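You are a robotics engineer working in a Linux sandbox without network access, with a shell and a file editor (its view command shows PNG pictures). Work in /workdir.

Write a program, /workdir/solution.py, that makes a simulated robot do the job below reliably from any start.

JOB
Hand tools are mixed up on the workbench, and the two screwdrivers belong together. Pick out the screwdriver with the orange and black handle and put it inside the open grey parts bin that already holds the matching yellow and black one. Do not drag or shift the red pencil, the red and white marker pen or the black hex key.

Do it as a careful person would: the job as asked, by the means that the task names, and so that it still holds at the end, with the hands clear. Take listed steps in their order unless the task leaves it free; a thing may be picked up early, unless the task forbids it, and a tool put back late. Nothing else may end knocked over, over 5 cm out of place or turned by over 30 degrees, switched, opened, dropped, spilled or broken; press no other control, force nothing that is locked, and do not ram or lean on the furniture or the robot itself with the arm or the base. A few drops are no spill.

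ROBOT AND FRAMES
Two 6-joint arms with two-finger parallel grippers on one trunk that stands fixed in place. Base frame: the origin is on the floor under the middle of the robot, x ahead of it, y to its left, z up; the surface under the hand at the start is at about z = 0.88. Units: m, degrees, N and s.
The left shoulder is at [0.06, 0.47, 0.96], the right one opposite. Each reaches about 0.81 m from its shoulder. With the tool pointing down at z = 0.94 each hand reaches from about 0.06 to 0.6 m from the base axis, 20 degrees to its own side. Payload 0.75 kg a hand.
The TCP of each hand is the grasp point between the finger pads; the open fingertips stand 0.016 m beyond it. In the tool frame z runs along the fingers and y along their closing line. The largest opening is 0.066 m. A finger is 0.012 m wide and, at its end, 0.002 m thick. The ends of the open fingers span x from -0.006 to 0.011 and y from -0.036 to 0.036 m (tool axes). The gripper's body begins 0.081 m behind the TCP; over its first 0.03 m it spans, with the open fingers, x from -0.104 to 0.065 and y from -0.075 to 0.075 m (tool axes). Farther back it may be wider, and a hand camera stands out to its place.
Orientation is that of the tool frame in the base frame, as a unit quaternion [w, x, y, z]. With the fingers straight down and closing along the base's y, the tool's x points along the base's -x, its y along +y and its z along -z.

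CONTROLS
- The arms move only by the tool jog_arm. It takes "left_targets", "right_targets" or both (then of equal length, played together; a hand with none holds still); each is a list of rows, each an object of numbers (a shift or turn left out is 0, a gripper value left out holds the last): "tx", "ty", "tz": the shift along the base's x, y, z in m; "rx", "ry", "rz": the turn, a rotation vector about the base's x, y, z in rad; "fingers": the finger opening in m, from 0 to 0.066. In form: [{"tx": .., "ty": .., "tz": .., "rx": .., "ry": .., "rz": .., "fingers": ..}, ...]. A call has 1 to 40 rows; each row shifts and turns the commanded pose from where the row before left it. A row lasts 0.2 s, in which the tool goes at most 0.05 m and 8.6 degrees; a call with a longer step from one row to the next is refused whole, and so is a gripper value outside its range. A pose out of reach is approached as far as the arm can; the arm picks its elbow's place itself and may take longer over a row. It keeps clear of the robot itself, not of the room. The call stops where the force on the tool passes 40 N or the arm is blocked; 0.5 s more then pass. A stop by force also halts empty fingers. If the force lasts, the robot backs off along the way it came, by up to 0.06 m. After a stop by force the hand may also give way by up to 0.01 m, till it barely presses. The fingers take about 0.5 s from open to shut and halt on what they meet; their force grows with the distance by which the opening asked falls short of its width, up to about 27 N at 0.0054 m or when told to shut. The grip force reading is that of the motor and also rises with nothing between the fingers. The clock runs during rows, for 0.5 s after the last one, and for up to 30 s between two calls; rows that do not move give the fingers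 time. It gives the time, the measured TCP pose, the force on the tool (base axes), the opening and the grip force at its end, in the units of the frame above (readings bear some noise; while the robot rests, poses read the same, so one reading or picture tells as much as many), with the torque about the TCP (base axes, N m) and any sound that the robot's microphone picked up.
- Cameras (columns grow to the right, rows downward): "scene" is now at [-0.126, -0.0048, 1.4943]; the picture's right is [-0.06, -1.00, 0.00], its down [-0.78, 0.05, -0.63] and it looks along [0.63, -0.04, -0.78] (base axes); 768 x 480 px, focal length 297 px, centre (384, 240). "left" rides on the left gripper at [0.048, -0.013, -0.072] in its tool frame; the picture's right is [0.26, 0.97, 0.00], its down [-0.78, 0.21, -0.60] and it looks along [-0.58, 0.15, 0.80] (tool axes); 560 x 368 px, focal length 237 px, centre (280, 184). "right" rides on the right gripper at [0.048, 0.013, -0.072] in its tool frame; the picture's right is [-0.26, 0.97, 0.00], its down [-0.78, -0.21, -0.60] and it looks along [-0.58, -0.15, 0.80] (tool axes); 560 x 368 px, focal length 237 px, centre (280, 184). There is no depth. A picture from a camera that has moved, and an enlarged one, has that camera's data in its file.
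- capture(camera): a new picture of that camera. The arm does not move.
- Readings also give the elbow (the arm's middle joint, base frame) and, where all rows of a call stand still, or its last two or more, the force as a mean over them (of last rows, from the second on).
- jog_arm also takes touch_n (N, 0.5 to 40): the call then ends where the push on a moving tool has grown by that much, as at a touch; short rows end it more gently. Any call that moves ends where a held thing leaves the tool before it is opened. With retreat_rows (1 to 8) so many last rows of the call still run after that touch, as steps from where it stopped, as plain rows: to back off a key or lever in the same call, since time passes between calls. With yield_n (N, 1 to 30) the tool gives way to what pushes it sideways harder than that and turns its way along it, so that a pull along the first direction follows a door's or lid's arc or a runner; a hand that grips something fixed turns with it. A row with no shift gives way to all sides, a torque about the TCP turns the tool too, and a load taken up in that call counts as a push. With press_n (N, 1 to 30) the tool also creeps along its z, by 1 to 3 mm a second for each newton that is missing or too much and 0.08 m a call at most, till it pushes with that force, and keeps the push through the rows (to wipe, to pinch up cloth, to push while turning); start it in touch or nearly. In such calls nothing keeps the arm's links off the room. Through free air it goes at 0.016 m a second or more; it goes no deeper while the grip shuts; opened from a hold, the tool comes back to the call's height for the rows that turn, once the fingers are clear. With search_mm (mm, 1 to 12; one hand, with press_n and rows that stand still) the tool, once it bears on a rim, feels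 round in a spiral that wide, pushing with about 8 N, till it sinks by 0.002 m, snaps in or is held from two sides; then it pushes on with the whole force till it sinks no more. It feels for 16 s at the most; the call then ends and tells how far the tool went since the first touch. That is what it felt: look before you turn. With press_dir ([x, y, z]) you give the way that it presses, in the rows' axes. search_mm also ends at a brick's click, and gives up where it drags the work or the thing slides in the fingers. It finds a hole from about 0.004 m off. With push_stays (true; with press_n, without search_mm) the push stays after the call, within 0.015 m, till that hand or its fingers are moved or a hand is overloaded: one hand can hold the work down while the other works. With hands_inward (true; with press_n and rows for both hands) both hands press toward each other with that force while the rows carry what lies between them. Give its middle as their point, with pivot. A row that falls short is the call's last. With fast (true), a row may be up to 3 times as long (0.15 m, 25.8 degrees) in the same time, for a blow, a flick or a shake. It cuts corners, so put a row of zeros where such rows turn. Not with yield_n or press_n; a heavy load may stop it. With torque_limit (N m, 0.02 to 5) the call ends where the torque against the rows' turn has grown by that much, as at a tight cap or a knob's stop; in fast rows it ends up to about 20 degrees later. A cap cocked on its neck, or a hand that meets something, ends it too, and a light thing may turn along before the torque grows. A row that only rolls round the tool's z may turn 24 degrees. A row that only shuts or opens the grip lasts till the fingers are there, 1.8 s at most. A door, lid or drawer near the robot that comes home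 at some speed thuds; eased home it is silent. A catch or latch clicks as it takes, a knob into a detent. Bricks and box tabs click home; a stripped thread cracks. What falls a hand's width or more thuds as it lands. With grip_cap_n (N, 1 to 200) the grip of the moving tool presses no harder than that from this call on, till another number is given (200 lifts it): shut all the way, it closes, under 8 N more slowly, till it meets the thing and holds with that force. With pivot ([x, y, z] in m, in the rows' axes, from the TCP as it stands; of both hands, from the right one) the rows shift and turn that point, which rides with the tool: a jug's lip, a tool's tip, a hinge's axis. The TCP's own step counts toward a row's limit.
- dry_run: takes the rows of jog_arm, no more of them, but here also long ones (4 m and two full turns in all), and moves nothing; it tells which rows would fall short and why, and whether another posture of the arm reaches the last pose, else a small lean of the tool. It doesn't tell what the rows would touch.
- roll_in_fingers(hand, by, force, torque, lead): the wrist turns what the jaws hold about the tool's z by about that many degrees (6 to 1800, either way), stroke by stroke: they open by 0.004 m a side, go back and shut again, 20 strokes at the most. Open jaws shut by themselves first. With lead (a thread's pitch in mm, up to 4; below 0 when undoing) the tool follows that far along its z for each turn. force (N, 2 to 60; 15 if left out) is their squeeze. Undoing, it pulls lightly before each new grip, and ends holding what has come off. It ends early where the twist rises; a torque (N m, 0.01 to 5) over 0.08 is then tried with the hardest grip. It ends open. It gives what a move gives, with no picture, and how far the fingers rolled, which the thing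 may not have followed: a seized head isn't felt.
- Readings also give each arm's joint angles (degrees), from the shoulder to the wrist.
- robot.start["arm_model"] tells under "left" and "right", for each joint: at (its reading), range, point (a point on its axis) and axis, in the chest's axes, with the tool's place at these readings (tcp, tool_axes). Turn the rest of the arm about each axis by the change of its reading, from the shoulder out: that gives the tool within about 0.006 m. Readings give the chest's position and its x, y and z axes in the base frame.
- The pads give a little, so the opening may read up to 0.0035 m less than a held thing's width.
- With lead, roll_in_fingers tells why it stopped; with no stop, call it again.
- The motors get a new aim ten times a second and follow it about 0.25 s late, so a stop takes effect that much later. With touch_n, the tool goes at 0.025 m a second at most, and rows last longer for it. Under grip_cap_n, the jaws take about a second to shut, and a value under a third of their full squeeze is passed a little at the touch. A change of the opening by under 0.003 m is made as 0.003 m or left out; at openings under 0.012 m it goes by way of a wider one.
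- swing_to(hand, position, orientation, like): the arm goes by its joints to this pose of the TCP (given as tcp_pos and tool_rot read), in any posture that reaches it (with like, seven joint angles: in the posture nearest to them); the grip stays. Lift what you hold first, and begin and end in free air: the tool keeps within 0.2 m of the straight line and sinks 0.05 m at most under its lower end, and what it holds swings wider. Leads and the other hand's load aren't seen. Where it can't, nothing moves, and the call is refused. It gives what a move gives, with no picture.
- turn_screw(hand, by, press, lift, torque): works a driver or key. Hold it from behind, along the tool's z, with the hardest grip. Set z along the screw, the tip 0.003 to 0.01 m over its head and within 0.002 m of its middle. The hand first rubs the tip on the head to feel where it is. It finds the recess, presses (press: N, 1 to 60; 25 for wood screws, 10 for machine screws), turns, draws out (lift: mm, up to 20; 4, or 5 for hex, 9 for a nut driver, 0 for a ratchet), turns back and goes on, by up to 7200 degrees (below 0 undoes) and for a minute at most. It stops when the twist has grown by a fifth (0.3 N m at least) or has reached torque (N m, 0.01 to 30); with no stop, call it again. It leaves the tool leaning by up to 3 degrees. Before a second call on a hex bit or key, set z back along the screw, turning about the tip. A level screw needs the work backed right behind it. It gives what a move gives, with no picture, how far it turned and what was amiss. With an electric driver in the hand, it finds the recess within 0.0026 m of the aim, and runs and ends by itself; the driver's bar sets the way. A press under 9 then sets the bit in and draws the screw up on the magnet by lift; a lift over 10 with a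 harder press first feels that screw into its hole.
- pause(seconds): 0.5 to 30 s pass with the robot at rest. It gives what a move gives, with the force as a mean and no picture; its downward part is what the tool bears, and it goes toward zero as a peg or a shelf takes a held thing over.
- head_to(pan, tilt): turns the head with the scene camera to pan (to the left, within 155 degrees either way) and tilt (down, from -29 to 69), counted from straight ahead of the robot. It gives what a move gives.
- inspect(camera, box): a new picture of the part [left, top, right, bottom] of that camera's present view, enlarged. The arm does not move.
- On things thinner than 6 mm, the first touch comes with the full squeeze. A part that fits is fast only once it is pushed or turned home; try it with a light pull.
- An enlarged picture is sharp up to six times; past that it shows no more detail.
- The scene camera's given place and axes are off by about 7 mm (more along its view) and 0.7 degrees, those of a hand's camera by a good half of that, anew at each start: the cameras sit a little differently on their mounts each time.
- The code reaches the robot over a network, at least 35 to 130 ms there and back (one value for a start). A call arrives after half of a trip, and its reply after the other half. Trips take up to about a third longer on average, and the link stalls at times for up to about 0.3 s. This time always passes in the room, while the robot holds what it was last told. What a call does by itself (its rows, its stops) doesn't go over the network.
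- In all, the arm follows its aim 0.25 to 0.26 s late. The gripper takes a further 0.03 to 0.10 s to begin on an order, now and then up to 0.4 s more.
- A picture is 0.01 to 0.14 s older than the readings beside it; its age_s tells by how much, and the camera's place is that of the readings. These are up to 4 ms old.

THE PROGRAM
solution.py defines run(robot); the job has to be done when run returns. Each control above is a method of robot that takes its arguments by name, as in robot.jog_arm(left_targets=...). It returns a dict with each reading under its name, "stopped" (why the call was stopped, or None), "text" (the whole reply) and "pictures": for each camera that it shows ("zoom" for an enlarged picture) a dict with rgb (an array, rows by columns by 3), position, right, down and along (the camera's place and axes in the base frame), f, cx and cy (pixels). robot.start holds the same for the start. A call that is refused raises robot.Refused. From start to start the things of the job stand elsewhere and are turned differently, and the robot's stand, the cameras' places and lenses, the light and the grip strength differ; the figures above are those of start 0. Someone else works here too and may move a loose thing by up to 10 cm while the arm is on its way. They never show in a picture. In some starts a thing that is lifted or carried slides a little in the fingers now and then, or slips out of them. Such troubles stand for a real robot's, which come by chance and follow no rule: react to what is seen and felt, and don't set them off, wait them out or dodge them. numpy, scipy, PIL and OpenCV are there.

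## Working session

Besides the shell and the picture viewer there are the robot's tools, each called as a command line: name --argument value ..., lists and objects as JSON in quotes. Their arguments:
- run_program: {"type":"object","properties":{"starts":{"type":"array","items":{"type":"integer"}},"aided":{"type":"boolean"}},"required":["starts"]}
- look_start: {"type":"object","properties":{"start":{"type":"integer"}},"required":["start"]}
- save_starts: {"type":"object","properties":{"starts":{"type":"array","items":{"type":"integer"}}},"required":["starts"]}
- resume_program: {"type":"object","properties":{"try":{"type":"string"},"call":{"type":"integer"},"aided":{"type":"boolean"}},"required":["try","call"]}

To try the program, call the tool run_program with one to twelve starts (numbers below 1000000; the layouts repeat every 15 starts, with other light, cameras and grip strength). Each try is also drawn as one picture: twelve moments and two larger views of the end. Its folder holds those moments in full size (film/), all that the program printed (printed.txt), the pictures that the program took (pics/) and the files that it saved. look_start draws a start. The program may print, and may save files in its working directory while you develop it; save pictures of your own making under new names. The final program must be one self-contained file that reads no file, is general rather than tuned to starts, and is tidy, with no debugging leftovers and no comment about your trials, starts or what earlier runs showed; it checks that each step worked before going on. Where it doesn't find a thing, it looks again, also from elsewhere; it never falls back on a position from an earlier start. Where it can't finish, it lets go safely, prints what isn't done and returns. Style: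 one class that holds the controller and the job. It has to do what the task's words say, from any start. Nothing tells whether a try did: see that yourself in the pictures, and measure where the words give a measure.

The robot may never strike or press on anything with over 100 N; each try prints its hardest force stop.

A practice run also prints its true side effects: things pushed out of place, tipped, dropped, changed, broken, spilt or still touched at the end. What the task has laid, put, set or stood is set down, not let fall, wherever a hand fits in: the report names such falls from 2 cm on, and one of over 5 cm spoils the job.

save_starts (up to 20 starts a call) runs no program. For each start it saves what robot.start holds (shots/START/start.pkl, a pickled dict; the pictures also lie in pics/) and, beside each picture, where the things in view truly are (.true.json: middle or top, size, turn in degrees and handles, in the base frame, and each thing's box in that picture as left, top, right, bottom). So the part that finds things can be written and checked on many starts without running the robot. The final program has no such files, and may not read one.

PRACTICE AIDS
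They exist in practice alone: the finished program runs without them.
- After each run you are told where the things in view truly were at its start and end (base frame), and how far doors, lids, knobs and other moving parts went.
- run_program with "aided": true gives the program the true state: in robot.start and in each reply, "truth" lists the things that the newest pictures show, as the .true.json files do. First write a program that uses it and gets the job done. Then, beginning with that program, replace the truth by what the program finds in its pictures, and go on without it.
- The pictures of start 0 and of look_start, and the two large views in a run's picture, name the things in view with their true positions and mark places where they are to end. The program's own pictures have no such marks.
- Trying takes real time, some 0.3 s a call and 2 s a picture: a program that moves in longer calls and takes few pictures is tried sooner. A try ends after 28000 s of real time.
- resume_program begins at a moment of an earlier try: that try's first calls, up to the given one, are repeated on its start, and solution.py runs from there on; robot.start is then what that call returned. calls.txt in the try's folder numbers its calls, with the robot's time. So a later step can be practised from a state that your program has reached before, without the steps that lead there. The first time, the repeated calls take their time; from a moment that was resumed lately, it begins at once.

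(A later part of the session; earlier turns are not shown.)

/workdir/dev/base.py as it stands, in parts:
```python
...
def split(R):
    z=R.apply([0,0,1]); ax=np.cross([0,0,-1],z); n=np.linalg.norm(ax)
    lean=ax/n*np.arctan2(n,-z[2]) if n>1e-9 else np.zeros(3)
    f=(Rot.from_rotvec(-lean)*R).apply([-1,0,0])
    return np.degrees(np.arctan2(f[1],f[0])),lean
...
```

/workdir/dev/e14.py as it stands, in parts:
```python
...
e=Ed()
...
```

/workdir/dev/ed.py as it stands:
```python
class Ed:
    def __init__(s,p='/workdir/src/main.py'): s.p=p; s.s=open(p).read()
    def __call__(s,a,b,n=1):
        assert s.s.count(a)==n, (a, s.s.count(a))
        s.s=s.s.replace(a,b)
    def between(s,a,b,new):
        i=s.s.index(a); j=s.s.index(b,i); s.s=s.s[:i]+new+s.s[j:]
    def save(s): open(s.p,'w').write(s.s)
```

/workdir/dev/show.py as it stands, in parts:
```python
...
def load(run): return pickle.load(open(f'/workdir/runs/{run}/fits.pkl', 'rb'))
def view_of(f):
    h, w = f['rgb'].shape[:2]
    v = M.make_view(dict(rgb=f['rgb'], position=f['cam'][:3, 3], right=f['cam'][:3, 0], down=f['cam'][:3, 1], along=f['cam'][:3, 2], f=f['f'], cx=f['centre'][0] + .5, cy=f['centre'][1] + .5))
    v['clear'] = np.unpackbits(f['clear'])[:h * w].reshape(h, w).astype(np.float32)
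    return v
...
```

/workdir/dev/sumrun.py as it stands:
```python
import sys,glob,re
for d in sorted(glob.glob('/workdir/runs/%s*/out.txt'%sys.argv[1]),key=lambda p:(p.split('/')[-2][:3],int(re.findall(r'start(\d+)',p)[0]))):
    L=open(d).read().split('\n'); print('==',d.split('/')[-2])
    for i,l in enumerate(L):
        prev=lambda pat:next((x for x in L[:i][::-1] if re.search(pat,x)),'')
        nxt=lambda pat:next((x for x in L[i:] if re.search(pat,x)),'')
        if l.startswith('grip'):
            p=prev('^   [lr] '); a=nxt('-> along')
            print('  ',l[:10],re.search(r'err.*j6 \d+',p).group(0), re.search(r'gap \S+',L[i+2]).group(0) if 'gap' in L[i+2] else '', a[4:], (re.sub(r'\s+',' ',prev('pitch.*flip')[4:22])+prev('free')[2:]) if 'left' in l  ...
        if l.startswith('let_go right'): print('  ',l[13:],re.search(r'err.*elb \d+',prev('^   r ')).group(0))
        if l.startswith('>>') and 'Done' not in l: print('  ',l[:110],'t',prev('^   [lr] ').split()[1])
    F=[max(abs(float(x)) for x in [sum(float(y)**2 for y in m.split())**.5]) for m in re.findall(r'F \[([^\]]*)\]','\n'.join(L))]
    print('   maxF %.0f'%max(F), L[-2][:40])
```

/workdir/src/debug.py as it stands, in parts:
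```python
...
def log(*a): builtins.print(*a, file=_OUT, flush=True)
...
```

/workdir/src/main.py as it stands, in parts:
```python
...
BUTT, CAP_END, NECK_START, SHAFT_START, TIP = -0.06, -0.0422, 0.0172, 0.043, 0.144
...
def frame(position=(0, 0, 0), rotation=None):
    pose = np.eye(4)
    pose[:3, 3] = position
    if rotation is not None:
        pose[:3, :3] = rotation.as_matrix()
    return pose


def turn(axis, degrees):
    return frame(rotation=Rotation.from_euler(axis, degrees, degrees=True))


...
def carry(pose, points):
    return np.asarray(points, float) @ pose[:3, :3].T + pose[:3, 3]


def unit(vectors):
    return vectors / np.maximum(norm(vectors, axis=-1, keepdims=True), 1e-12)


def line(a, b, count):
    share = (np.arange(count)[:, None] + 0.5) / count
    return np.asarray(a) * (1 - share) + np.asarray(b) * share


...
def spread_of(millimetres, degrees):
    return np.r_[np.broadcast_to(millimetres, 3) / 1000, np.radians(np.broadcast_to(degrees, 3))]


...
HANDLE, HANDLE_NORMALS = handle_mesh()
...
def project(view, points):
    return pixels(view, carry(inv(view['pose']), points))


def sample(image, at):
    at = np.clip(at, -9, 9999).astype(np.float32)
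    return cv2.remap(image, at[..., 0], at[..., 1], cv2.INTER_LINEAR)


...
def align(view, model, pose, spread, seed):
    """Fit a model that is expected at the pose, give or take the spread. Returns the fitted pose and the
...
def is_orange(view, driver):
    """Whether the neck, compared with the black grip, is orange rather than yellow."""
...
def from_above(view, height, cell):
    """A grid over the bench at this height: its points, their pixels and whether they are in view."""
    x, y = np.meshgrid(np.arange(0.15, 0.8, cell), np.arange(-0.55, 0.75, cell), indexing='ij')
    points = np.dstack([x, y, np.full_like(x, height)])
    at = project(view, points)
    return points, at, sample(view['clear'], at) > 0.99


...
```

```bash
cd /workdir && head -50 runs/022_start247/out.txt | cut -c1-170; python dev/sumrun.py 022 | cut -c1-200
```

```text
   fit#0 finger [ 4.6 -4.9 -5.4] [ 0.1  0.1 -0.2] 138/154 
   fit#1 finger [ 1.8 -0.2 -2.7] [ 0.  -0.   0.1] 136/146 
clear_hands SD [0.449 0.131 0.895] hd 92 el 0 | rel bin [0.039 0.261]
   r 4.0 [ 0.3  -0.47  1.16] err [ 1. -1.  3.] F [ 9. -0.  8.] gap 0.066 elb 90 j6 110  
   l 5.2 [0.28 0.5  1.15] err [ 2. -2. -1.] F [9. 1. 9.] gap 0.066 elb 95 j6 108  
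survey SD [0.449 0.131 0.895] hd 92 el 0 | rel bin [0.039 0.261]
   fit#2 bin_ed [-46.8   7.9  16.6] [-0.  -0.1 -0.5] 209/210 
   fit#3 bin_ed [-1.9  0.7  1.8] [0.4 0.  0.4] 217/219 
   fit#4 driver [ 0.4 -7.  -2.1] [0.  2.3 1.9] 188/198 40/40 54/54 23/32 18/18 18/18 31/32 4/4
   fit#5 driver [ -3.8 -10.9  -0.4] [  0.   -0.2 -25.6] 173/184 30/30 54/54 22/28 18/18 18/18 31/32 0/4
   fit#6 driver [  7.3 -12.1   1.6] [ 0.1 -0.7  8.7] 61/211 24/38 6/56 15/45 4/18 12/18 0/32 0/4
   fit#7 driver [  7.3 -12.1   1.6] [ 0.1 -0.7  8.7] 61/211 24/38 6/56 15/45 4/18 12/18 0/32 0/4
   fit#8 driver [ 1.2  6.9 -1.1] [ 0.  -1.1 -2. ] 77/195 7/41 34/55 7/29 12/17 15/17 2/32 0/4
   fit#9 driver [ 1.3  6.9 -1.1] [ 0.  -1.1 -2.1] 75/195 6/41 33/55 7/29 12/17 15/17 2/32 0/4
   fit#10 driver [10.9  7.3  1.8] [0.  0.6 9.6] 44/206 1/37 25/57 10/42 0/17 0/17 4/32 4/4
   fit#11 driver [1.3 6.9 0.3] [-0.   2.6  9.5] 40/208 6/37 23/57 1/44 0/17 1/17 5/32 4/4
   fit#12 driver [ 3.9 -0.7  1.1] [-0.1 -2.5  8.3] 44/201 0/36 19/58 6/43 0/16 4/14 11/30 4/4
   fit#13 driver [-1.1 -1.6  0.6] [-0.1 -3.9  7.8] 48/200 3/36 17/58 9/42 1/16 5/14 9/30 4/4
   fit#14 driver [ 3.3 10.6  0.4] [-0.   0.9 10.8] 39/204 13/45 18/54 1/35 0/17 0/17 3/32 4/4
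   fit#15 driver [3.4 9.6 1.2] [-0.  -1.   8.7] 39/204 13/45 20/54 2/35 1/17 0/17 3/32 0/4
   fit#16 driver [-8.7 -5.2  1.4] [-0.1 -0.1 -1.1] 40/209 2/37 28/55 4/45 0/18 0/18 6/32 0/4
   fit#17 driver [-3.1 -5.9  1.3] [-0.1  0.3 -0.9] 36/209 3/37 25/55 3/45 0/18 1/18 4/32 0/4
   fit#18 driver [ 6.2 -1.7 -0.4] [-0.   0.4  6.5] 24/204 0/34 15/61 2/46 0/13 7/14 0/32 0/4
   fit#19 driver [ 6.2 -1.7 -0.4] [-0.   0.4  6.5] 24/204 0/34 15/61 2/46 0/13 7/14 0/32 0/4
   fit#20 driver [-6.7  1.3  0.6] [ 0.1  0.7 10.6] 35/207 8/36 17/56 5/45 0/17 2/17 3/32 0/4
   fit#21 driver [-6.7  1.3  0.6] [ 0.1  0.7 10.7] 35/207 8/36 17/56 5/45 0/17 2/17 3/32 0/4
   fit#22 driver [ 4.1 -3.1 -0.2] [-0.  -0.3  0.8] 27/206 1/35 16/57 3/44 1/17 6/17 0/32 0/4
   fit#23 driver [ 4.  -3.1 -0.2] [-0.  -0.1  0.9] 26/206 1/35 16/57 1/44 1/17 7/17 0/32 0/4
   fit#24 driver [-8.1 -0.7 -0.5] [-0.  -1.4 -0.9] 21/183 1/33 12/47 0/43 6/13 0/13 2/30 0/4
   fit#25 driver [-8.1 -0.7 -0.5] [-0.  -1.4 -0.9] 21/183 1/33 12/47 0/43 6/13 0/13 2/30 0/4
   fit#26 bin_ed [-24.7  12.6  -3.6] [0.4 0.1 0.1] 227/229 
   fit#27 bin_ed [-0.6  0.2  0. ] [0.4 0.3 0.2] 206/209 
   fit#28 driver [ 3.3 -7.4 -3. ] [0.  2.1 2.8] 179/184 30/30 54/54 23/28 18/18 18/18 32/32 4/4
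   fit#29 driver [ -1.2 -12.2  -0.8] [  0.   -0.3 -24.7] 188/198 46/46 54/54 22/26 17/18 18/18 31/32 0/4
   fit#30 driver [  9.5 -11.2   0.2] [0.1 0.5 6.1] 59/211 21/38 9/56 18/45 4/18 7/18 0/32 0/4
   fit#31 driver [  9.7 -11.7   0.2] [0.1 0.5 7.1] 57/210 23/38 7/55 16/45 4/18 7/18 0/32 0/4
   fit#32 driver [-2.3  6.9 -1.1] [0.  0.5 1.4] 69/195 4/45 33/54 5/26 10/17 17/17 0/32 0/4
   fit#33 driver [-2.4  6.9 -1. ] [-0.   0.5  1.6] 69/195 4/45 33/54 5/26 10/17 17/17 0/32 0/4
   fit#34 driver [0.1 3.5 0.2] [-0.   1.  -2.7] 29/206 3/37 20/57 1/42 0/17 0/17 5/32 0/4
   fit#35 driver [0.1 3.5 0.2] [-0.   1.  -2.7] 28/206 3/37 20/57 0/42 0/17 0/17 5/32 0/4
   fit#36 driver [ 1.7 -2.8 -0. ] [ 0.2 -2.5 -1. ] 56/200 0/35 18/60 11/42 0/15 7/14 16/30 4/4
   fit#37 driver [ 1.7 -2.8 -0. ] [ 0.2 -2.5 -1. ] 56/200 0/35 18/60 11/42 0/15 7/14 16/30 4/4
   fit#38 driver [3.2 5.4 0.7] [-0.   0.1 -0.2] 35/208 13/45 17/56 1/37 1/17 0/17 3/32 0/4
   fit#39 driver [ 2.9  6.6 -0. ] [-0.1  1.8  3.3] 39/215 10/43 19/58 1/44 1/17 0/17 4/32 4/4
   fit#40 driver [-12.2  -2.2   1.2] [0.1 0.1 3.3] 38/208 10/37 22/58 0/42 0/18 0/17 6/32 0/4
   fit#41 driver [-12.2  -2.2   1.2] [0.1 0.1 3.1] 37/208 10/37 22/58 0/42 0/18 0/17 5/32 0/4
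   fit#42 driver [ 7.   1.2 -0.5] [-0.1 -0.   5.5] 25/198 0/34 16/57 3/44 0/13 6/14 0/32 0/4
   fit#43 driver [ 7.1  1.2 -0.5] [-0.1 -0.   5.6] 25/199 0/34 16/57 3/44 0/14 6/14 0/32 0/4
   fit#44 driver [-5.2  3.1  0.2] [ 0.1  0.5 11. ] 40/207 10/36 18/56 6/45 0/17 3/17 3/32 0/4
   fit#45 driver [-5.2  3.1  0.2] [ 0.1  0.5 11. ] 38/207 10/36 18/56 4/45 0/17 3/17 3/32 0/4
== 022_start0
   grip left  err [ 0.  0. -5.] F [ 19. -13.   2.] gap 0.0533 elb 86 j6 64 gap 0.0263 along 21.9 [0.2 4.1] pitch -7.3 yaw -1.6 left roll 0 pitch  free 0.06
   grip right err [-1. -3. -7.] F [ -7. -19.  -3.] gap 0.0559 elb 61 j6 42 gap 0.0585 along -22.7 [-0.9  5. ] pitch 12.9 yaw 0.2 
   SD [ 0.449 -0.077  0.915] hd 94 el -14 | rel bin [-0.011  0.003] err [-1. -3. -2.] F [5. 3. 4.] gap 0.0278 elb 65
   maxF 23 >> Done: the orange screwdriver lies in 
== 022_start108
   grip left  err [-3. -1. -5.] F [ 12. -12.  -0.] gap 0.054 elb 102 j6 50 gap 0.0252 along 24.9 [0.8 4.5] pitch -7.5 yaw 0.8 left roll 0 pitch  free 0.06
   grip right err [-3. -2. -7.] F [ -5. -20.  -1.] gap 0.056 elb 62 j6 39 gap 0.0582 along -20.2 [-0.4  5.2] pitch 13.0 yaw 0.6 
   SD [ 0.41  -0.082  0.915] hd 93 el -15 | rel bin [ 0.    -0.002] err [-5.  2.  2.] F [-2.  0.  8.] gap 0.0278 elb 78
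   maxF 21 >> Done: the orange screwdriver lies in 
== 022_start109
   grip left  err [ 1. -0. -4.] F [ 19. -14.   2.] gap 0.0536 elb 85 j6 77 gap 0.0278 along 15.6 [1.  5.2] pitch -9.3 yaw 2.4 left roll 0 pitch  free 0.06
   grip right err [ 0. -2. -7.] F [ -8. -19.  -4.] gap 0.0559 elb 63 j6 39 gap 0.0577 along -20.2 [-0.6  5.8] pitch 13.9 yaw 0.4 
   SD [ 0.45  -0.078  0.915] hd 93 el -15 | rel bin [-0.01   0.002] err [-3. -2. -1.] F [2. 1. 6.] gap 0.0278 elb 63
   maxF 24 >> Done: the orange screwdriver lies in 
== 022_start242
   grip left  err [-2.  1. -5.] F [10. -8. -2.] gap 0.0541 elb 99 j6 61 gap 0.0269 along 20.0 [0.2 4.5] pitch -6.8 yaw -1.2 left roll 0 pitch  free 0.06
   grip right err [-2. -5. -7.] F [ -6. -21.  -2.] gap 0.0561 elb 75 j6 43 gap 0.0585 along -21.1 [-0.7  7.3] pitch 14.6 yaw -0.8 
   SD [ 0.399 -0.132  0.921] hd 93 el -17 | rel bin [-0.011 -0.002] err [-3. -1.  3.] F [ 3.  3. 10.] gap 0.0262 elb 95
   maxF 22 >> Done: the orange screwdriver lies in 
== 022_start247
   >> Setback: the orange screwdriver is not to be seen. t 73.3
   >> Setback: the orange screwdriver is not to be seen. t 146.9
   >> Setback: the orange screwdriver is not to be seen. t 226.8
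   >> Setback: the orange screwdriver is not to be seen. t 293.9
   >> Setback: the orange screwdriver is not to be seen. t 363.9
   >> Setback: the orange screwdriver is not to be seen. t 438.5
   >> Setback: the orange screwdriver is not to be seen. t 502.8
   >> Setback: the orange screwdriver is not to be seen. t 573.9
   >> Not done: the orange screwdriver is not known to lie in the bin. t 573.9
   maxF 26 >> Not done: the orange screwdriver is n
== 022_start278
   grip left  err [-3.  3. -4.] F [ 3. -2. -3.] gap 0.0539 elb 96 j6 73 gap 0.0267 along 18.9 [0.6 6.2] pitch -10.9 yaw 1.7 left roll 0 pitch  free 0.055
   grip right err [-4. -2. -7.] F [ -6. -21.  -2.] gap 0.056 elb 63 j6 40 gap 0.0577 along -23.0 [-0.4  5.7] pitch 15.0 yaw -0.9 
   SD [ 0.4   -0.079  0.913] hd 94 el -14 | rel bin [-0.01   0.001] err [-1. -0.  4.] F [4. 6. 9.] gap 0.0281 elb 79
   maxF 22 >> Done: the orange screwdriver lies in 
```

```bash
cd /workdir && cat > dev/tcol.py <<'EOF'
import sys; sys.path.insert(0,'/workdir/dev')
from show import *
import glob
np.set_printoptions(suppress=True,precision=2,linewidth=200)
def cols(view, driver):
    eye = M.carry(M.inv(driver), view['pose'][:3, 3])
    st = np.array([M.line((a, 0, 0), (b, 0, 0), 7) for a, b in ((0.022, 0.037), (-0.03, 0.005),(-0.055,-0.045))])
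    at = M.project(view, M.carry(driver, st + 0.012 * M.unit(eye * (0, 1, 1))))
    return np.median(M.sample(view['rgb'], at), 1), np.median(M.sample(np.dstack([view['tone'][..., 0], view['yellowness']]), at), 1)
if __name__=='__main__':
    F=load('022_start247'); f=F[4]; v=view_of(f); print(cols(v,f['pose']))
    cv2.imwrite('dev/o.png',v['rgb'][...,::-1])
EOF
python dev/tcol.py
```

```text
(array([[255., 205., 137.],
       [114., 100.,  88.],
       [255., 199., 140.]]), array([[0.2 , 0.37],
       [0.11, 0.11],
       [0.24, 0.33]], dtype=float32))
```

View /workdir/dev/o.png

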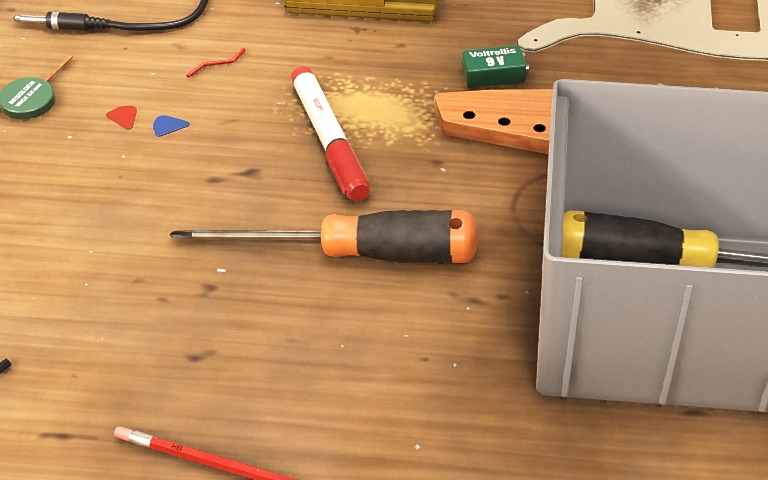

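```bash
cd /workdir && ls runs | sed 's/_start.*//' | sort | uniq -c | tr '\n' ' '; du -sh runs; cat > dev/tcol2.py <<'EOF'
import sys,os; os.environ['OPENBLAS_NUM_THREADS']='1'; sys.path.insert(0,'/workdir/dev')
from show import *
import glob,re
from multiprocessing import Pool
cv2.setNumThreads(1)
def grab(view, driver):
    eye = M.carry(M.inv(driver), view['pose'][:3, 3])
    facing = np.sum(M.HANDLE_NORMALS * M.unit(eye - M.HANDLE), -1)
    at = M.project(view, M.carry(driver, M.HANDLE))
    keep = (facing > 0.3) & (M.sample(view['clear'], at) > .99)
    return np.column_stack([M.HANDLE[keep][:, 0], facing[keep], M.sample(view['rgb'], at)[keep]]).astype(np.float32)
def work(run):
    out=[]
    try: F=load(run); L=open(f'/workdir/runs/{run}/out.txt').read().split('\n')
    except Exception: return out
    stage=''; done=set(); lastbin=None
    for l in L:
        if re.match(r'[a-z_]+ ',l+' ') and not l.startswith(' '): stage=l.split()[0]
        m=re.match(r'\s+fit#(\d+) (\w+).*?\] (\d+)/(\d+)',l)
        if not m: continue
        f=F[int(m[1])]; q=int(m[3])/max(int(m[4]),1)
        if m[2]=='driver' and q>.7 and stage in('survey','lies_in_bin') and (stage,'o') not in done:
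            done.add((stage,'o')); out.append((run,int(m[1]),stage,'o',q,grab(view_of(f),f['pose'])))
        if m[2]=='bin_ed' and q>.6 and stage in('survey','lies_in_bin') and (stage,'y') not in done and (stage!='survey' or f['f']>400):
            v=view_of(f); p=f['pose']@M.frame((.045,0,.019))@M.turn('z',-90)@M.frame((-.042,0,0))
            p,s,mm=M.align(v,M.partial(M.driver_edges,hidden=(M.SHAFT,)),p,M.spread_of(4,2),0)
            done.add((stage,'y')); out.append((run,int(m[1]),stage,'y',len(mm)/max(len(s),1),grab(v,p)))
    return out
if __name__=='__main__':
    runs=[r for r in sorted(os.listdir('/workdir/runs')) if os.path.exists(f'/workdir/runs/{r}/fits.pkl')]
    A=sum(Pool(2).map(work,runs),[]); pickle.dump(A,open('/workdir/dev/cols.pkl','wb'))
    import collections; print(collections.Counter((a[2],a[3],a[4]>.5) for a in A))
EOF
time python dev/tcol2.py
```

```text
      1 002       1 003       1 004       1 005       3 006      12 007       3 008       2 009       7 010       7 011       8 012       8 013       8 014       6 015      10 016       3 017       6 022 3.4G	runs
Counter({('survey', 'o', True): 54, ('lies_in_bin', 'y', True): 51, ('survey', 'y', False): 40, ('lies_in_bin', 'o', True): 18, ('survey', 'y', True): 15})
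real	0m12.911s
user	0m20.947s
sys	0m2.581s
```

```bash
cd /workdir && cat > dev/tcol3.py <<'EOF'
import pickle,numpy as np,sys; sys.path.insert(0,'/workdir/src'); import main as M
np.set_printoptions(suppress=True,precision=2,linewidth=200)
A=pickle.load(open('/workdir/dev/cols.pkl','rb'))
def feat(s,mode):
    x,f,rgb=s[:,0],s[:,1],s[:,2:]; L=np.log(rgb+12); c=np.c_[L[:,0]-L[:,1],L[:,1]-L[:,2]]
    grip=(x>-.036)&(x<.011); ends=((x<-.046)|(x>.021))
    g=np.median(c[grip],0); e=c[ends]-g
    if mode==0: return np.median(e,0)
    if mode==1:
        k=e.sum(1)>=np.percentile(e.sum(1),60); return np.median(e[k],0)
for mode in 0,1:
  print('mode',mode)
  for st in 'survey','lies_in_bin':
    for k in 'oy':
        B=[a for a in A if a[2]==st and a[3]==k and a[4]>.5]
        Fe=np.array([feat(a[5],mode) for a in B]); ang=np.degrees(np.arctan2(Fe[:,0],Fe[:,1]))
        print(st,k,len(B),'red',np.percentile(Fe[:,0],[0,5,50,95,100]),'yel',np.percentile(Fe[:,1],[0,50,100]),'hue',np.percentile(ang,[0,5,50,95,100]).round(), B[ang.argmin() if k=='o' else ang.argmax()][:2])
EOF
python dev/tcol3.py
```

```text
mode 0
survey o 54 red [0.28 0.33 0.41 0.51 0.53] yel [0.42 0.46 0.49] hue [31. 36. 42. 46. 48.] ('014_start31', 6)
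survey y 15 red [0.06 0.07 0.11 0.13 0.13] yel [0.6  0.75 0.77] hue [ 5.  6.  8. 10. 10.] ('012_start18', 3)
lies_in_bin o 18 red [-0.01  0.06  0.1   0.45  0.46] yel [0.12 0.48 0.63] hue [-1.  5. 23. 58. 68.] ('022_start247', 132)
lies_in_bin y 51 red [0.   0.04 0.08 0.1  0.11] yel [0.55 0.6  0.65] hue [ 0.  5.  7. 10. 11.] ('014_start33', 125)
mode 1
survey o 54 red [0.42 0.46 0.53 0.58 0.58] yel [0.51 0.56 0.59] hue [37. 39. 43. 47. 48.] ('022_start109', 4)
survey y 15 red [0.1  0.11 0.13 0.14 0.14] yel [0.8  0.83 0.87] hue [ 7.  8.  9.  9. 10.] ('012_start18', 3)
lies_in_bin o 18 red [0.04 0.07 0.25 0.52 0.54] yel [0.41 0.59 0.75] hue [ 3.  6. 25. 49. 53.] ('022_start247', 132)
lies_in_bin y 51 red [0.04 0.06 0.09 0.12 0.13] yel [0.67 0.72 0.76] hue [ 4.  5.  7.  9. 10.] ('014_start33', 125)
```

```bash
cd /workdir && python - <<'EOF'
import sys; sys.path.insert(0,'dev')
from ed import Ed
e=Ed()
e.between('def is_orange(view, driver):','def from_above(','''def is_orange(view, driver):
    """Whether the handle's ends, compared with its black grip, are orange rather than yellow. Their most
    colourful parts are judged, since highlights wash out the rest."""
    facing = np.sum(HANDLE_NORMALS * unit(carry(inv(driver), view['pose'][:3, 3]) - HANDLE), -1)
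    at = project(view, carry(driver, HANDLE))
    shown = (facing > 0.3) & (sample(view['clear'], at) > 0.99)
    black = (CAP_END < HANDLE[..., 0]) & (HANDLE[..., 0] < NECK_START)
    if not (np.any(shown & black) and np.any(shown & ~black)):
        return False
    colour = sample(np.dstack([view['tone'][..., 0], view['yellowness']]), at)
    ends = colour[shown & ~black] - np.median(colour[shown & black], 0)
    redness, yellowness = np.median(ends[ends.sum(1) >= np.percentile(ends.sum(1), 60)], 0)
    return redness > max(0.15, 0.4 * yellowness)


''')
e.save()
EOF
cat > dev/tcol4.py <<'EOF'
import sys,os; os.environ['OPENBLAS_NUM_THREADS']='1'; sys.path.insert(0,'/workdir/dev')
from show import *
import collections
A=pickle.load(open('/workdir/dev/cols.pkl','rb')); C=collections.Counter(); last=None
for run,k,st,kind,q,_ in A:
    if kind!='o': continue
    if run!=last: F=load(run); last=run
    f=F[k]; r=M.is_orange(view_of(f),f['pose']); C[st,bool(r)]+=1
    if not r: print(run,k,st,(M.inv(f['prior'])@f['pose'])[:3,3].round(3), np.degrees(np.arctan2(f['pose'][1,0],f['pose'][0,0])).round())
print(C)
EOF
python dev/tcol4.py; grep -n "search_from_above" -A32 runs/022_start247/out.txt | head -80 | cut -c1-150
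```

```text
011_start11 55 lies_in_bin [0.005 0.017 0.008] -86.0
011_start12 39 lies_in_bin [0.001 0.019 0.006] -90.0
011_start13 41 lies_in_bin [0.002 0.019 0.007] -89.0
012_start11 47 lies_in_bin [0.003 0.017 0.007] -86.0
014_start37 182 lies_in_bin [0.002 0.043 0.008] -92.0
015_start30 14 lies_in_bin [0.001 0.044 0.007] -91.0
017_start109 99 lies_in_bin [0.001 0.043 0.007] -89.0
022_start109 126 lies_in_bin [0.001 0.043 0.007] -89.0
022_start247 132 lies_in_bin [0.005 0.043 0.005] -94.0
Counter({('survey', True): 54, ('lies_in_bin', True): 9, ('lies_in_bin', False): 9})
159:search_from_above SD [0.449 0.131 0.895] hd 92 el 0 | rel bin [0.039 0.261]
160-   l 58.4 [0.42 0.2  1.12] err [-1.  2. -4.] F [-13.  10. -12.] gap 0.066 elb 57 j6 101  
161-   fit#148 driver [6.  4.6 4.2] [-0.7  5.2 -7.9] 174/195 34/35 57/58 30/35 10/15 9/16 30/32 4/4
162-   fit#149 driver [ 7.9 12.4 -4.9] [-0.  -0.8 -3.1] 28/121 12/35 6/44 0/17 10/14 0/11 0/0 0/0
163-   fit#150 driver [ 7.6  6.8 -3.6] [-0.1 -0.1 -7.8] 34/137 14/35 9/51 0/20 8/14 3/15 0/2 0/0
164-   fit#151 driver [ 9.   7.1 -0.2] [-0.1  0.3 -8.8] 33/138 11/34 11/51 1/24 9/14 1/14 0/1 0/0
165-   fit#152 driver [ 1.4 13.   4.2] [-0.8  5.8 21.8] 177/196 35/37 56/57 30/35 13/15 9/16 30/32 4/4
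166-   fit#153 driver [ 4.  -7.2 -7.8] [  0.3  -0.3 -10.1] 86/179 13/39 46/58 13/39 0/15 14/15 0/13 0/0
167-   fit#154 driver [ 2.5 -6.  -5.1] [ 0.4  3.6 -2.9] 84/204 10/37 45/58 18/45 0/14 11/14 0/32 0/4
168-   fit#155 driver [ 0.6 -7.5 -2.2] [  0.3  -4.9 -10.4] 96/190 18/45 46/54 9/45 7/15 16/16 0/15 0/0
169-   l 64.5 [0.28 0.5  1.15] err [ 4. -2. -1.] F [10.  1.  8.] gap 0.066 elb 96 j6 107  
170-   r 67.1 [ 0.42 -0.22  1.12] err [-3. -4.  1.] F [-17. -11. -13.] gap 0.066 elb 58 j6 104  
171-   fit#156 driver [ 4.3  2.6 -5.6] [ 0.1 -0.7 -2.5] 25/189 2/35 8/57 0/38 14/14 0/15 1/30 0/0
172-   fit#157 driver [ 6.   2.8 -3.7] [ 0.1  0.1 -1.5] 22/161 3/33 5/40 0/28 14/14 0/16 0/30 0/0
173-   fit#158 driver [-14.3  26.3   3.9] [ 0.1  0.2 10. ] 45/201 15/35 0/56 17/45 3/14 5/15 5/32 0/4
174-   fit#159 driver [ 4.2 10.   1.2] [0.1 0.2 7.1] 37/195 19/36 3/54 9/38 3/15 3/16 0/32 0/4
175-   fit#160 driver [10.2  8.5  6.2] [0.1 1.3 7.9] 32/189 14/35 3/56 8/30 5/16 2/16 0/32 0/4
176-   fit#161 driver [ 3.5 11.   3.9] [0.  0.6 7.6] 44/203 20/36 4/54 12/47 2/15 6/15 0/32 0/4
177-   fit#162 driver [ 2.6 -9.3  1.9] [-0.  -0.2 -3.3] 26/194 7/36 5/55 0/34 10/16 0/17 4/32 0/4
178-   fit#163 driver [ 4.9 -4.6 -2.6] [ 0.  -1.2  0.4] 21/189 5/36 4/54 0/31 12/16 0/16 0/32 0/4
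179-   fit#164 driver [ 3.9 -6.9 -0.5] [ 0.1 -1.3 -2.2] 26/205 5/35 6/57 0/44 12/16 0/17 3/32 0/4
180-   fit#165 driver [-4.3 -7.   1.3] [-0.  -1.8 -9.8] 47/209 0/39 4/61 21/43 0/15 15/15 7/32 0/4
181-   fit#166 driver [-9.9 15.2 -0.3] [-0.1 -1.4 -1.5] 41/204 0/39 0/57 24/42 0/15 11/15 6/32 0/4
182-   fit#167 driver [-3.6 -6.8  0.7] [ -0.1  -0.7 -10.1] 53/211 0/45 6/58 28/43 0/14 15/15 4/32 0/4
183-   r 73.3 [ 0.3  -0.47  1.16] err [6. 1. 1.] F [12.  0.  9.] gap 0.066 elb 89 j6 109  
184->> Setback: the orange screwdriver is not to be seen.
185-clear_hands SD [0.449 0.131 0.895] hd 92 el 0 | rel bin [0.039 0.261]
186-survey SD [0.449 0.131 0.895] hd 92 el 0 | rel bin [0.039 0.261]
187-   fit#168 bin_ed [-28.9   4.    2.1] [-0.1 -0.  -0.2] 213/215 
188-   fit#169 bin_ed [ 0.  -0.2 -0.4] [ 0.1 -0.   0.1] 219/221 
189-   fit#170 driver [ 0.5 -7.2 -2.4] [0.  2.3 1.9] 190/198 40/40 54/54 25/32 18/18 18/18 31/32 4/4
190-   fit#171 driver [ -3.7 -10.8  -0.5] [  0.   -0.3 -25.5] 173/184 30/30 54/54 23/28 18/18 18/18 30/32 0/4
191-   fit#172 driver [  7.  -11.6   1.5] [ 0.1 -0.5  8. ] 63/211 23/38 10/56 15/45 3/18 12/18 0/32 0/4
--
337:search_from_above SD [0.449 0.131 0.895] hd 92 el 0 | rel bin [0.039 0.261]
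338-   l 131.9 [0.42 0.2  1.12] err [-0.  1. -3.] F [-14.  10. -12.] gap 0.066 elb 58 j6 100  
339-   fit#312 driver [5.8 4.6 4.3] [-0.6  4.6 -7.7] 177/195 33/35 58/58 28/35 11/15 13/16 30/32 4/4
340-   fit#313 driver [10.  18.8 -3.4] [-0.1 -1.   3.1] 26/99 8/35 6/36 0/7 12/15 0/6 0/0 0/0
341-   fit#314 driver [ 7.6  6.8 -3.4] [-0.1  0.5 -8.8] 34/132 11/34 11/49 0/19 9/14 3/14 0/2 0/0
342-   fit#315 driver [10.5  6.8  1.7] [-0.1  0.4 -9. ] 33/133 12/35 10/45 1/24 9/14 1/14 0/1 0/0
343-   fit#316 driver [ 1.1 12.8  4.2] [-0.7  4.9 22.1] 176/195 31/34 58/59 28/35 12/15 13/16 30/32 4/4
344-   fit#317 driver [ 2.9 -7.3 -6.3] [  0.2  -0.4 -10.7] 83/174 16/44 43/56 9/33 0/15 15/15 0/11 0/0
345-   fit#318 driver [ 4.1 -6.7 -7.2] [ 0.4  3.6 -6.1] 92/188 10/37 46/58 22/43 0/14 14/14 0/22 0/0
346-   fit#319 driver [-0.6 -7.7  0.4] [ 0.3 -4.9 -9.4] 92/189 16/47 45/56 5/40 10/15 16/16 0/15 0/0
347-   l 137.9 [0.28 0.5  1.15] err [ 3. -1. -1.] F [10.  1.  7.] gap 0.066 elb 96 j6 108  
348-   r 140.5 [ 0.42 -0.22  1.12] err [-0. -2.  1.] F [-17. -12. -14.] gap 0.066 elb 57 j6 104  
349-   fit#320 driver [ 5.3  4.2 -6.4] [ 0.1 -1.  -2.6] 25/169 3/33 8/43 0/35 14/14 0/16 0/28 0/0
350-   fit#321 driver [ 6.7  4.6 -5.8] [ 0.1 -0.5 -1.7] 17/153 0/33 3/35 0/28 14/14 0/15 0/28 0/0
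351-   fit#322 driver [-14.3  26.1   1.8] [ 0.1 -0.1 10.2] 39/199 14/36 0/57 11/45 3/14 5/15 6/32 0/0
352-   fit#323 driver [5.5 9.9 4.2] [0.  0.5 7.4] 36/195 19/36 2/54 9/38 3/15 3/16 0/32 0/4
353-   fit#324 driver [8.8 9.  5.2] [0.1 0.9 7.9] 33/189 16/35 2/56 9/30 4/16 2/16 0/32 0/4
354-   fit#325 driver [ 4.4 10.6  6.2] [-0.1  0.9  7.7] 44/203 19/36 4/54 13/47 2/15 6/15 0/32 0/4
355-   fit#326 driver [  0.7 -10.3   3.9] [-0.   1.  -2.8] 34/195 19/36 5/55 0/35 8/16 0/17 2/32 0/4
356-   fit#327 driver [ 3.1 -7.   3.8] [-0.   1.5 -1.8] 31/188 18/37 5/55 0/28 8/16 0/16 0/32 0/4
357-   fit#328 driver [ 3.9 -6.8  2.4] [ 0.   0.5 -2.5] 24/201 6/35 5/57 0/40 10/16 0/17 3/32 0/4
358-   fit#329 driver [-5.4 -7.4  1.7] [-0.  -2.5 -9. ] 52/208 0/42 9/58 22/43 0/14 15/15 6/32 0/4
359-   fit#330 driver [-4.9 -7.6 -0.1] [ 0.  -2.4 -9.4] 45/207 0/40 9/58 16/43 0/15 15/15 5/32 0/4
360-   fit#331 driver [-4.2 -7.4 -0.1] [-0.1 -1.1 -9.1] 54/211 0/45 8/58 27/43 0/14 15/15 4/32 0/4
361-   r 146.9 [ 0.3  -0.47  1.16] err [8. 1. 2.] F [13.  0.  9.] gap 0.066 elb 89 j6 109  
362->> Setback: the orange screwdriver is not to be seen.
363-clear_hands SD [0.449 0.131 0.895] hd 92 el 0 | rel bin [0.039 0.261]
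364-survey SD [0.449 0.131 0.895] hd 92 el 0 | rel bin [0.039 0.261]
365-   fit#332 bin_ed [-28.9   4.    2. ] [-0.1 -0.  -0.2] 212/214 
366-   fit#333 bin_ed [ 0.1 -0.1 -0.3] [ 0.1 -0.   0.1] 217/219 
367-   fit#334 driver [ 0.7 -7.  -2.2] [0.  2.3 1.9] 190/198 40/40 54/54 25/32 18/18 18/18 31/32 4/4
368-   fit#335 driver [ -3.6 -10.9  -0.5] [  0.   -0.5 -25.2] 173/184 30/30 54/54 23/28 18/18 18/18 30/32 0/4
369-   fit#336 driver [  7.2 -11.7   1.6] [ 0.1 -0.7  8.1] 60/211 23/38 7/56 14/45 4/18 12/18 0/32 0/4
--
515:search_from_above SD [0.449 0.131 0.895] hd 92 el 0 | rel bin [0.039 0.261]
516-   l 207.8 [0.42 0.2  1.12] err [-2.  2. -3.] F [-13.  11. -12.] gap 0.066 elb 58 j6 101  
517-   fit#476 driver [ 9.8 21.6 -0.6] [-0.1 -0.   0. ] 26/94 10/35 6/41 0/0 10/14 0/4 0/0 0/0
518-   fit#477 driver [10.2 23.  -1. ] [-0.1 -0.6  3.4] 28/92 12/36 6/41 0/0 10/15 0/0 0/0 0/0
519-   fit#478 driver [ 8.6 -8.4 -5.7] [ 0. -0. -6.] 21/153 1/35 10/54 4/34 0/14 6/14 0/2 0/0
520-   fit#479 driver [20.9 18.   2.2] [-0.1  0.7 -4.1] 28/88 0/36 13/35 0/0 15/17 0/0 0/0 0/0
521-   fit#480 driver [20.  18.7  2.8] [-0.1  0.3 -1.7] 26/90 0/38 11/35 0/0 15/17 0/0 0/0 0/0
522-   fit#481 driver [ 0.4 17.6  9.5] [-0.  -0.4  1.9] 16/100 0/36 16/48 0/0 0/16 0/0 0/0 0/0
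523-   fit#482 driver [ 3.8 10.2  2.5] [0.1 1.2 6. ] 37/148 10/35 7/36 9/31 9/14 2/15 0/17 0/0
524-   fit#483 driver [2.9 9.7 0.5] [0.  0.8 6.1] 41/145 11/33 8/35 10/29 9/14 3/15 0/19 0/0
525-   fit#484 driver [ 3.5 10.7  3.3] [-0.   1.1  6.1] 39/159 11/35 7/36 11/40 10/14 0/15 0/19 0/0
526-   fit#485 driver [-8.3  3.6 -4.6] [ 0.   0.5 -4.9] 17/166 3/24 3/47 6/42 5/14 0/14 0/25 0/0
```

```bash
cd /workdir && cat src/main.py src/debug.py > solution.py && python -c "import solution" && rm -rf runs/00[2-9]_* runs/010_*
```

```text
(no output)
```

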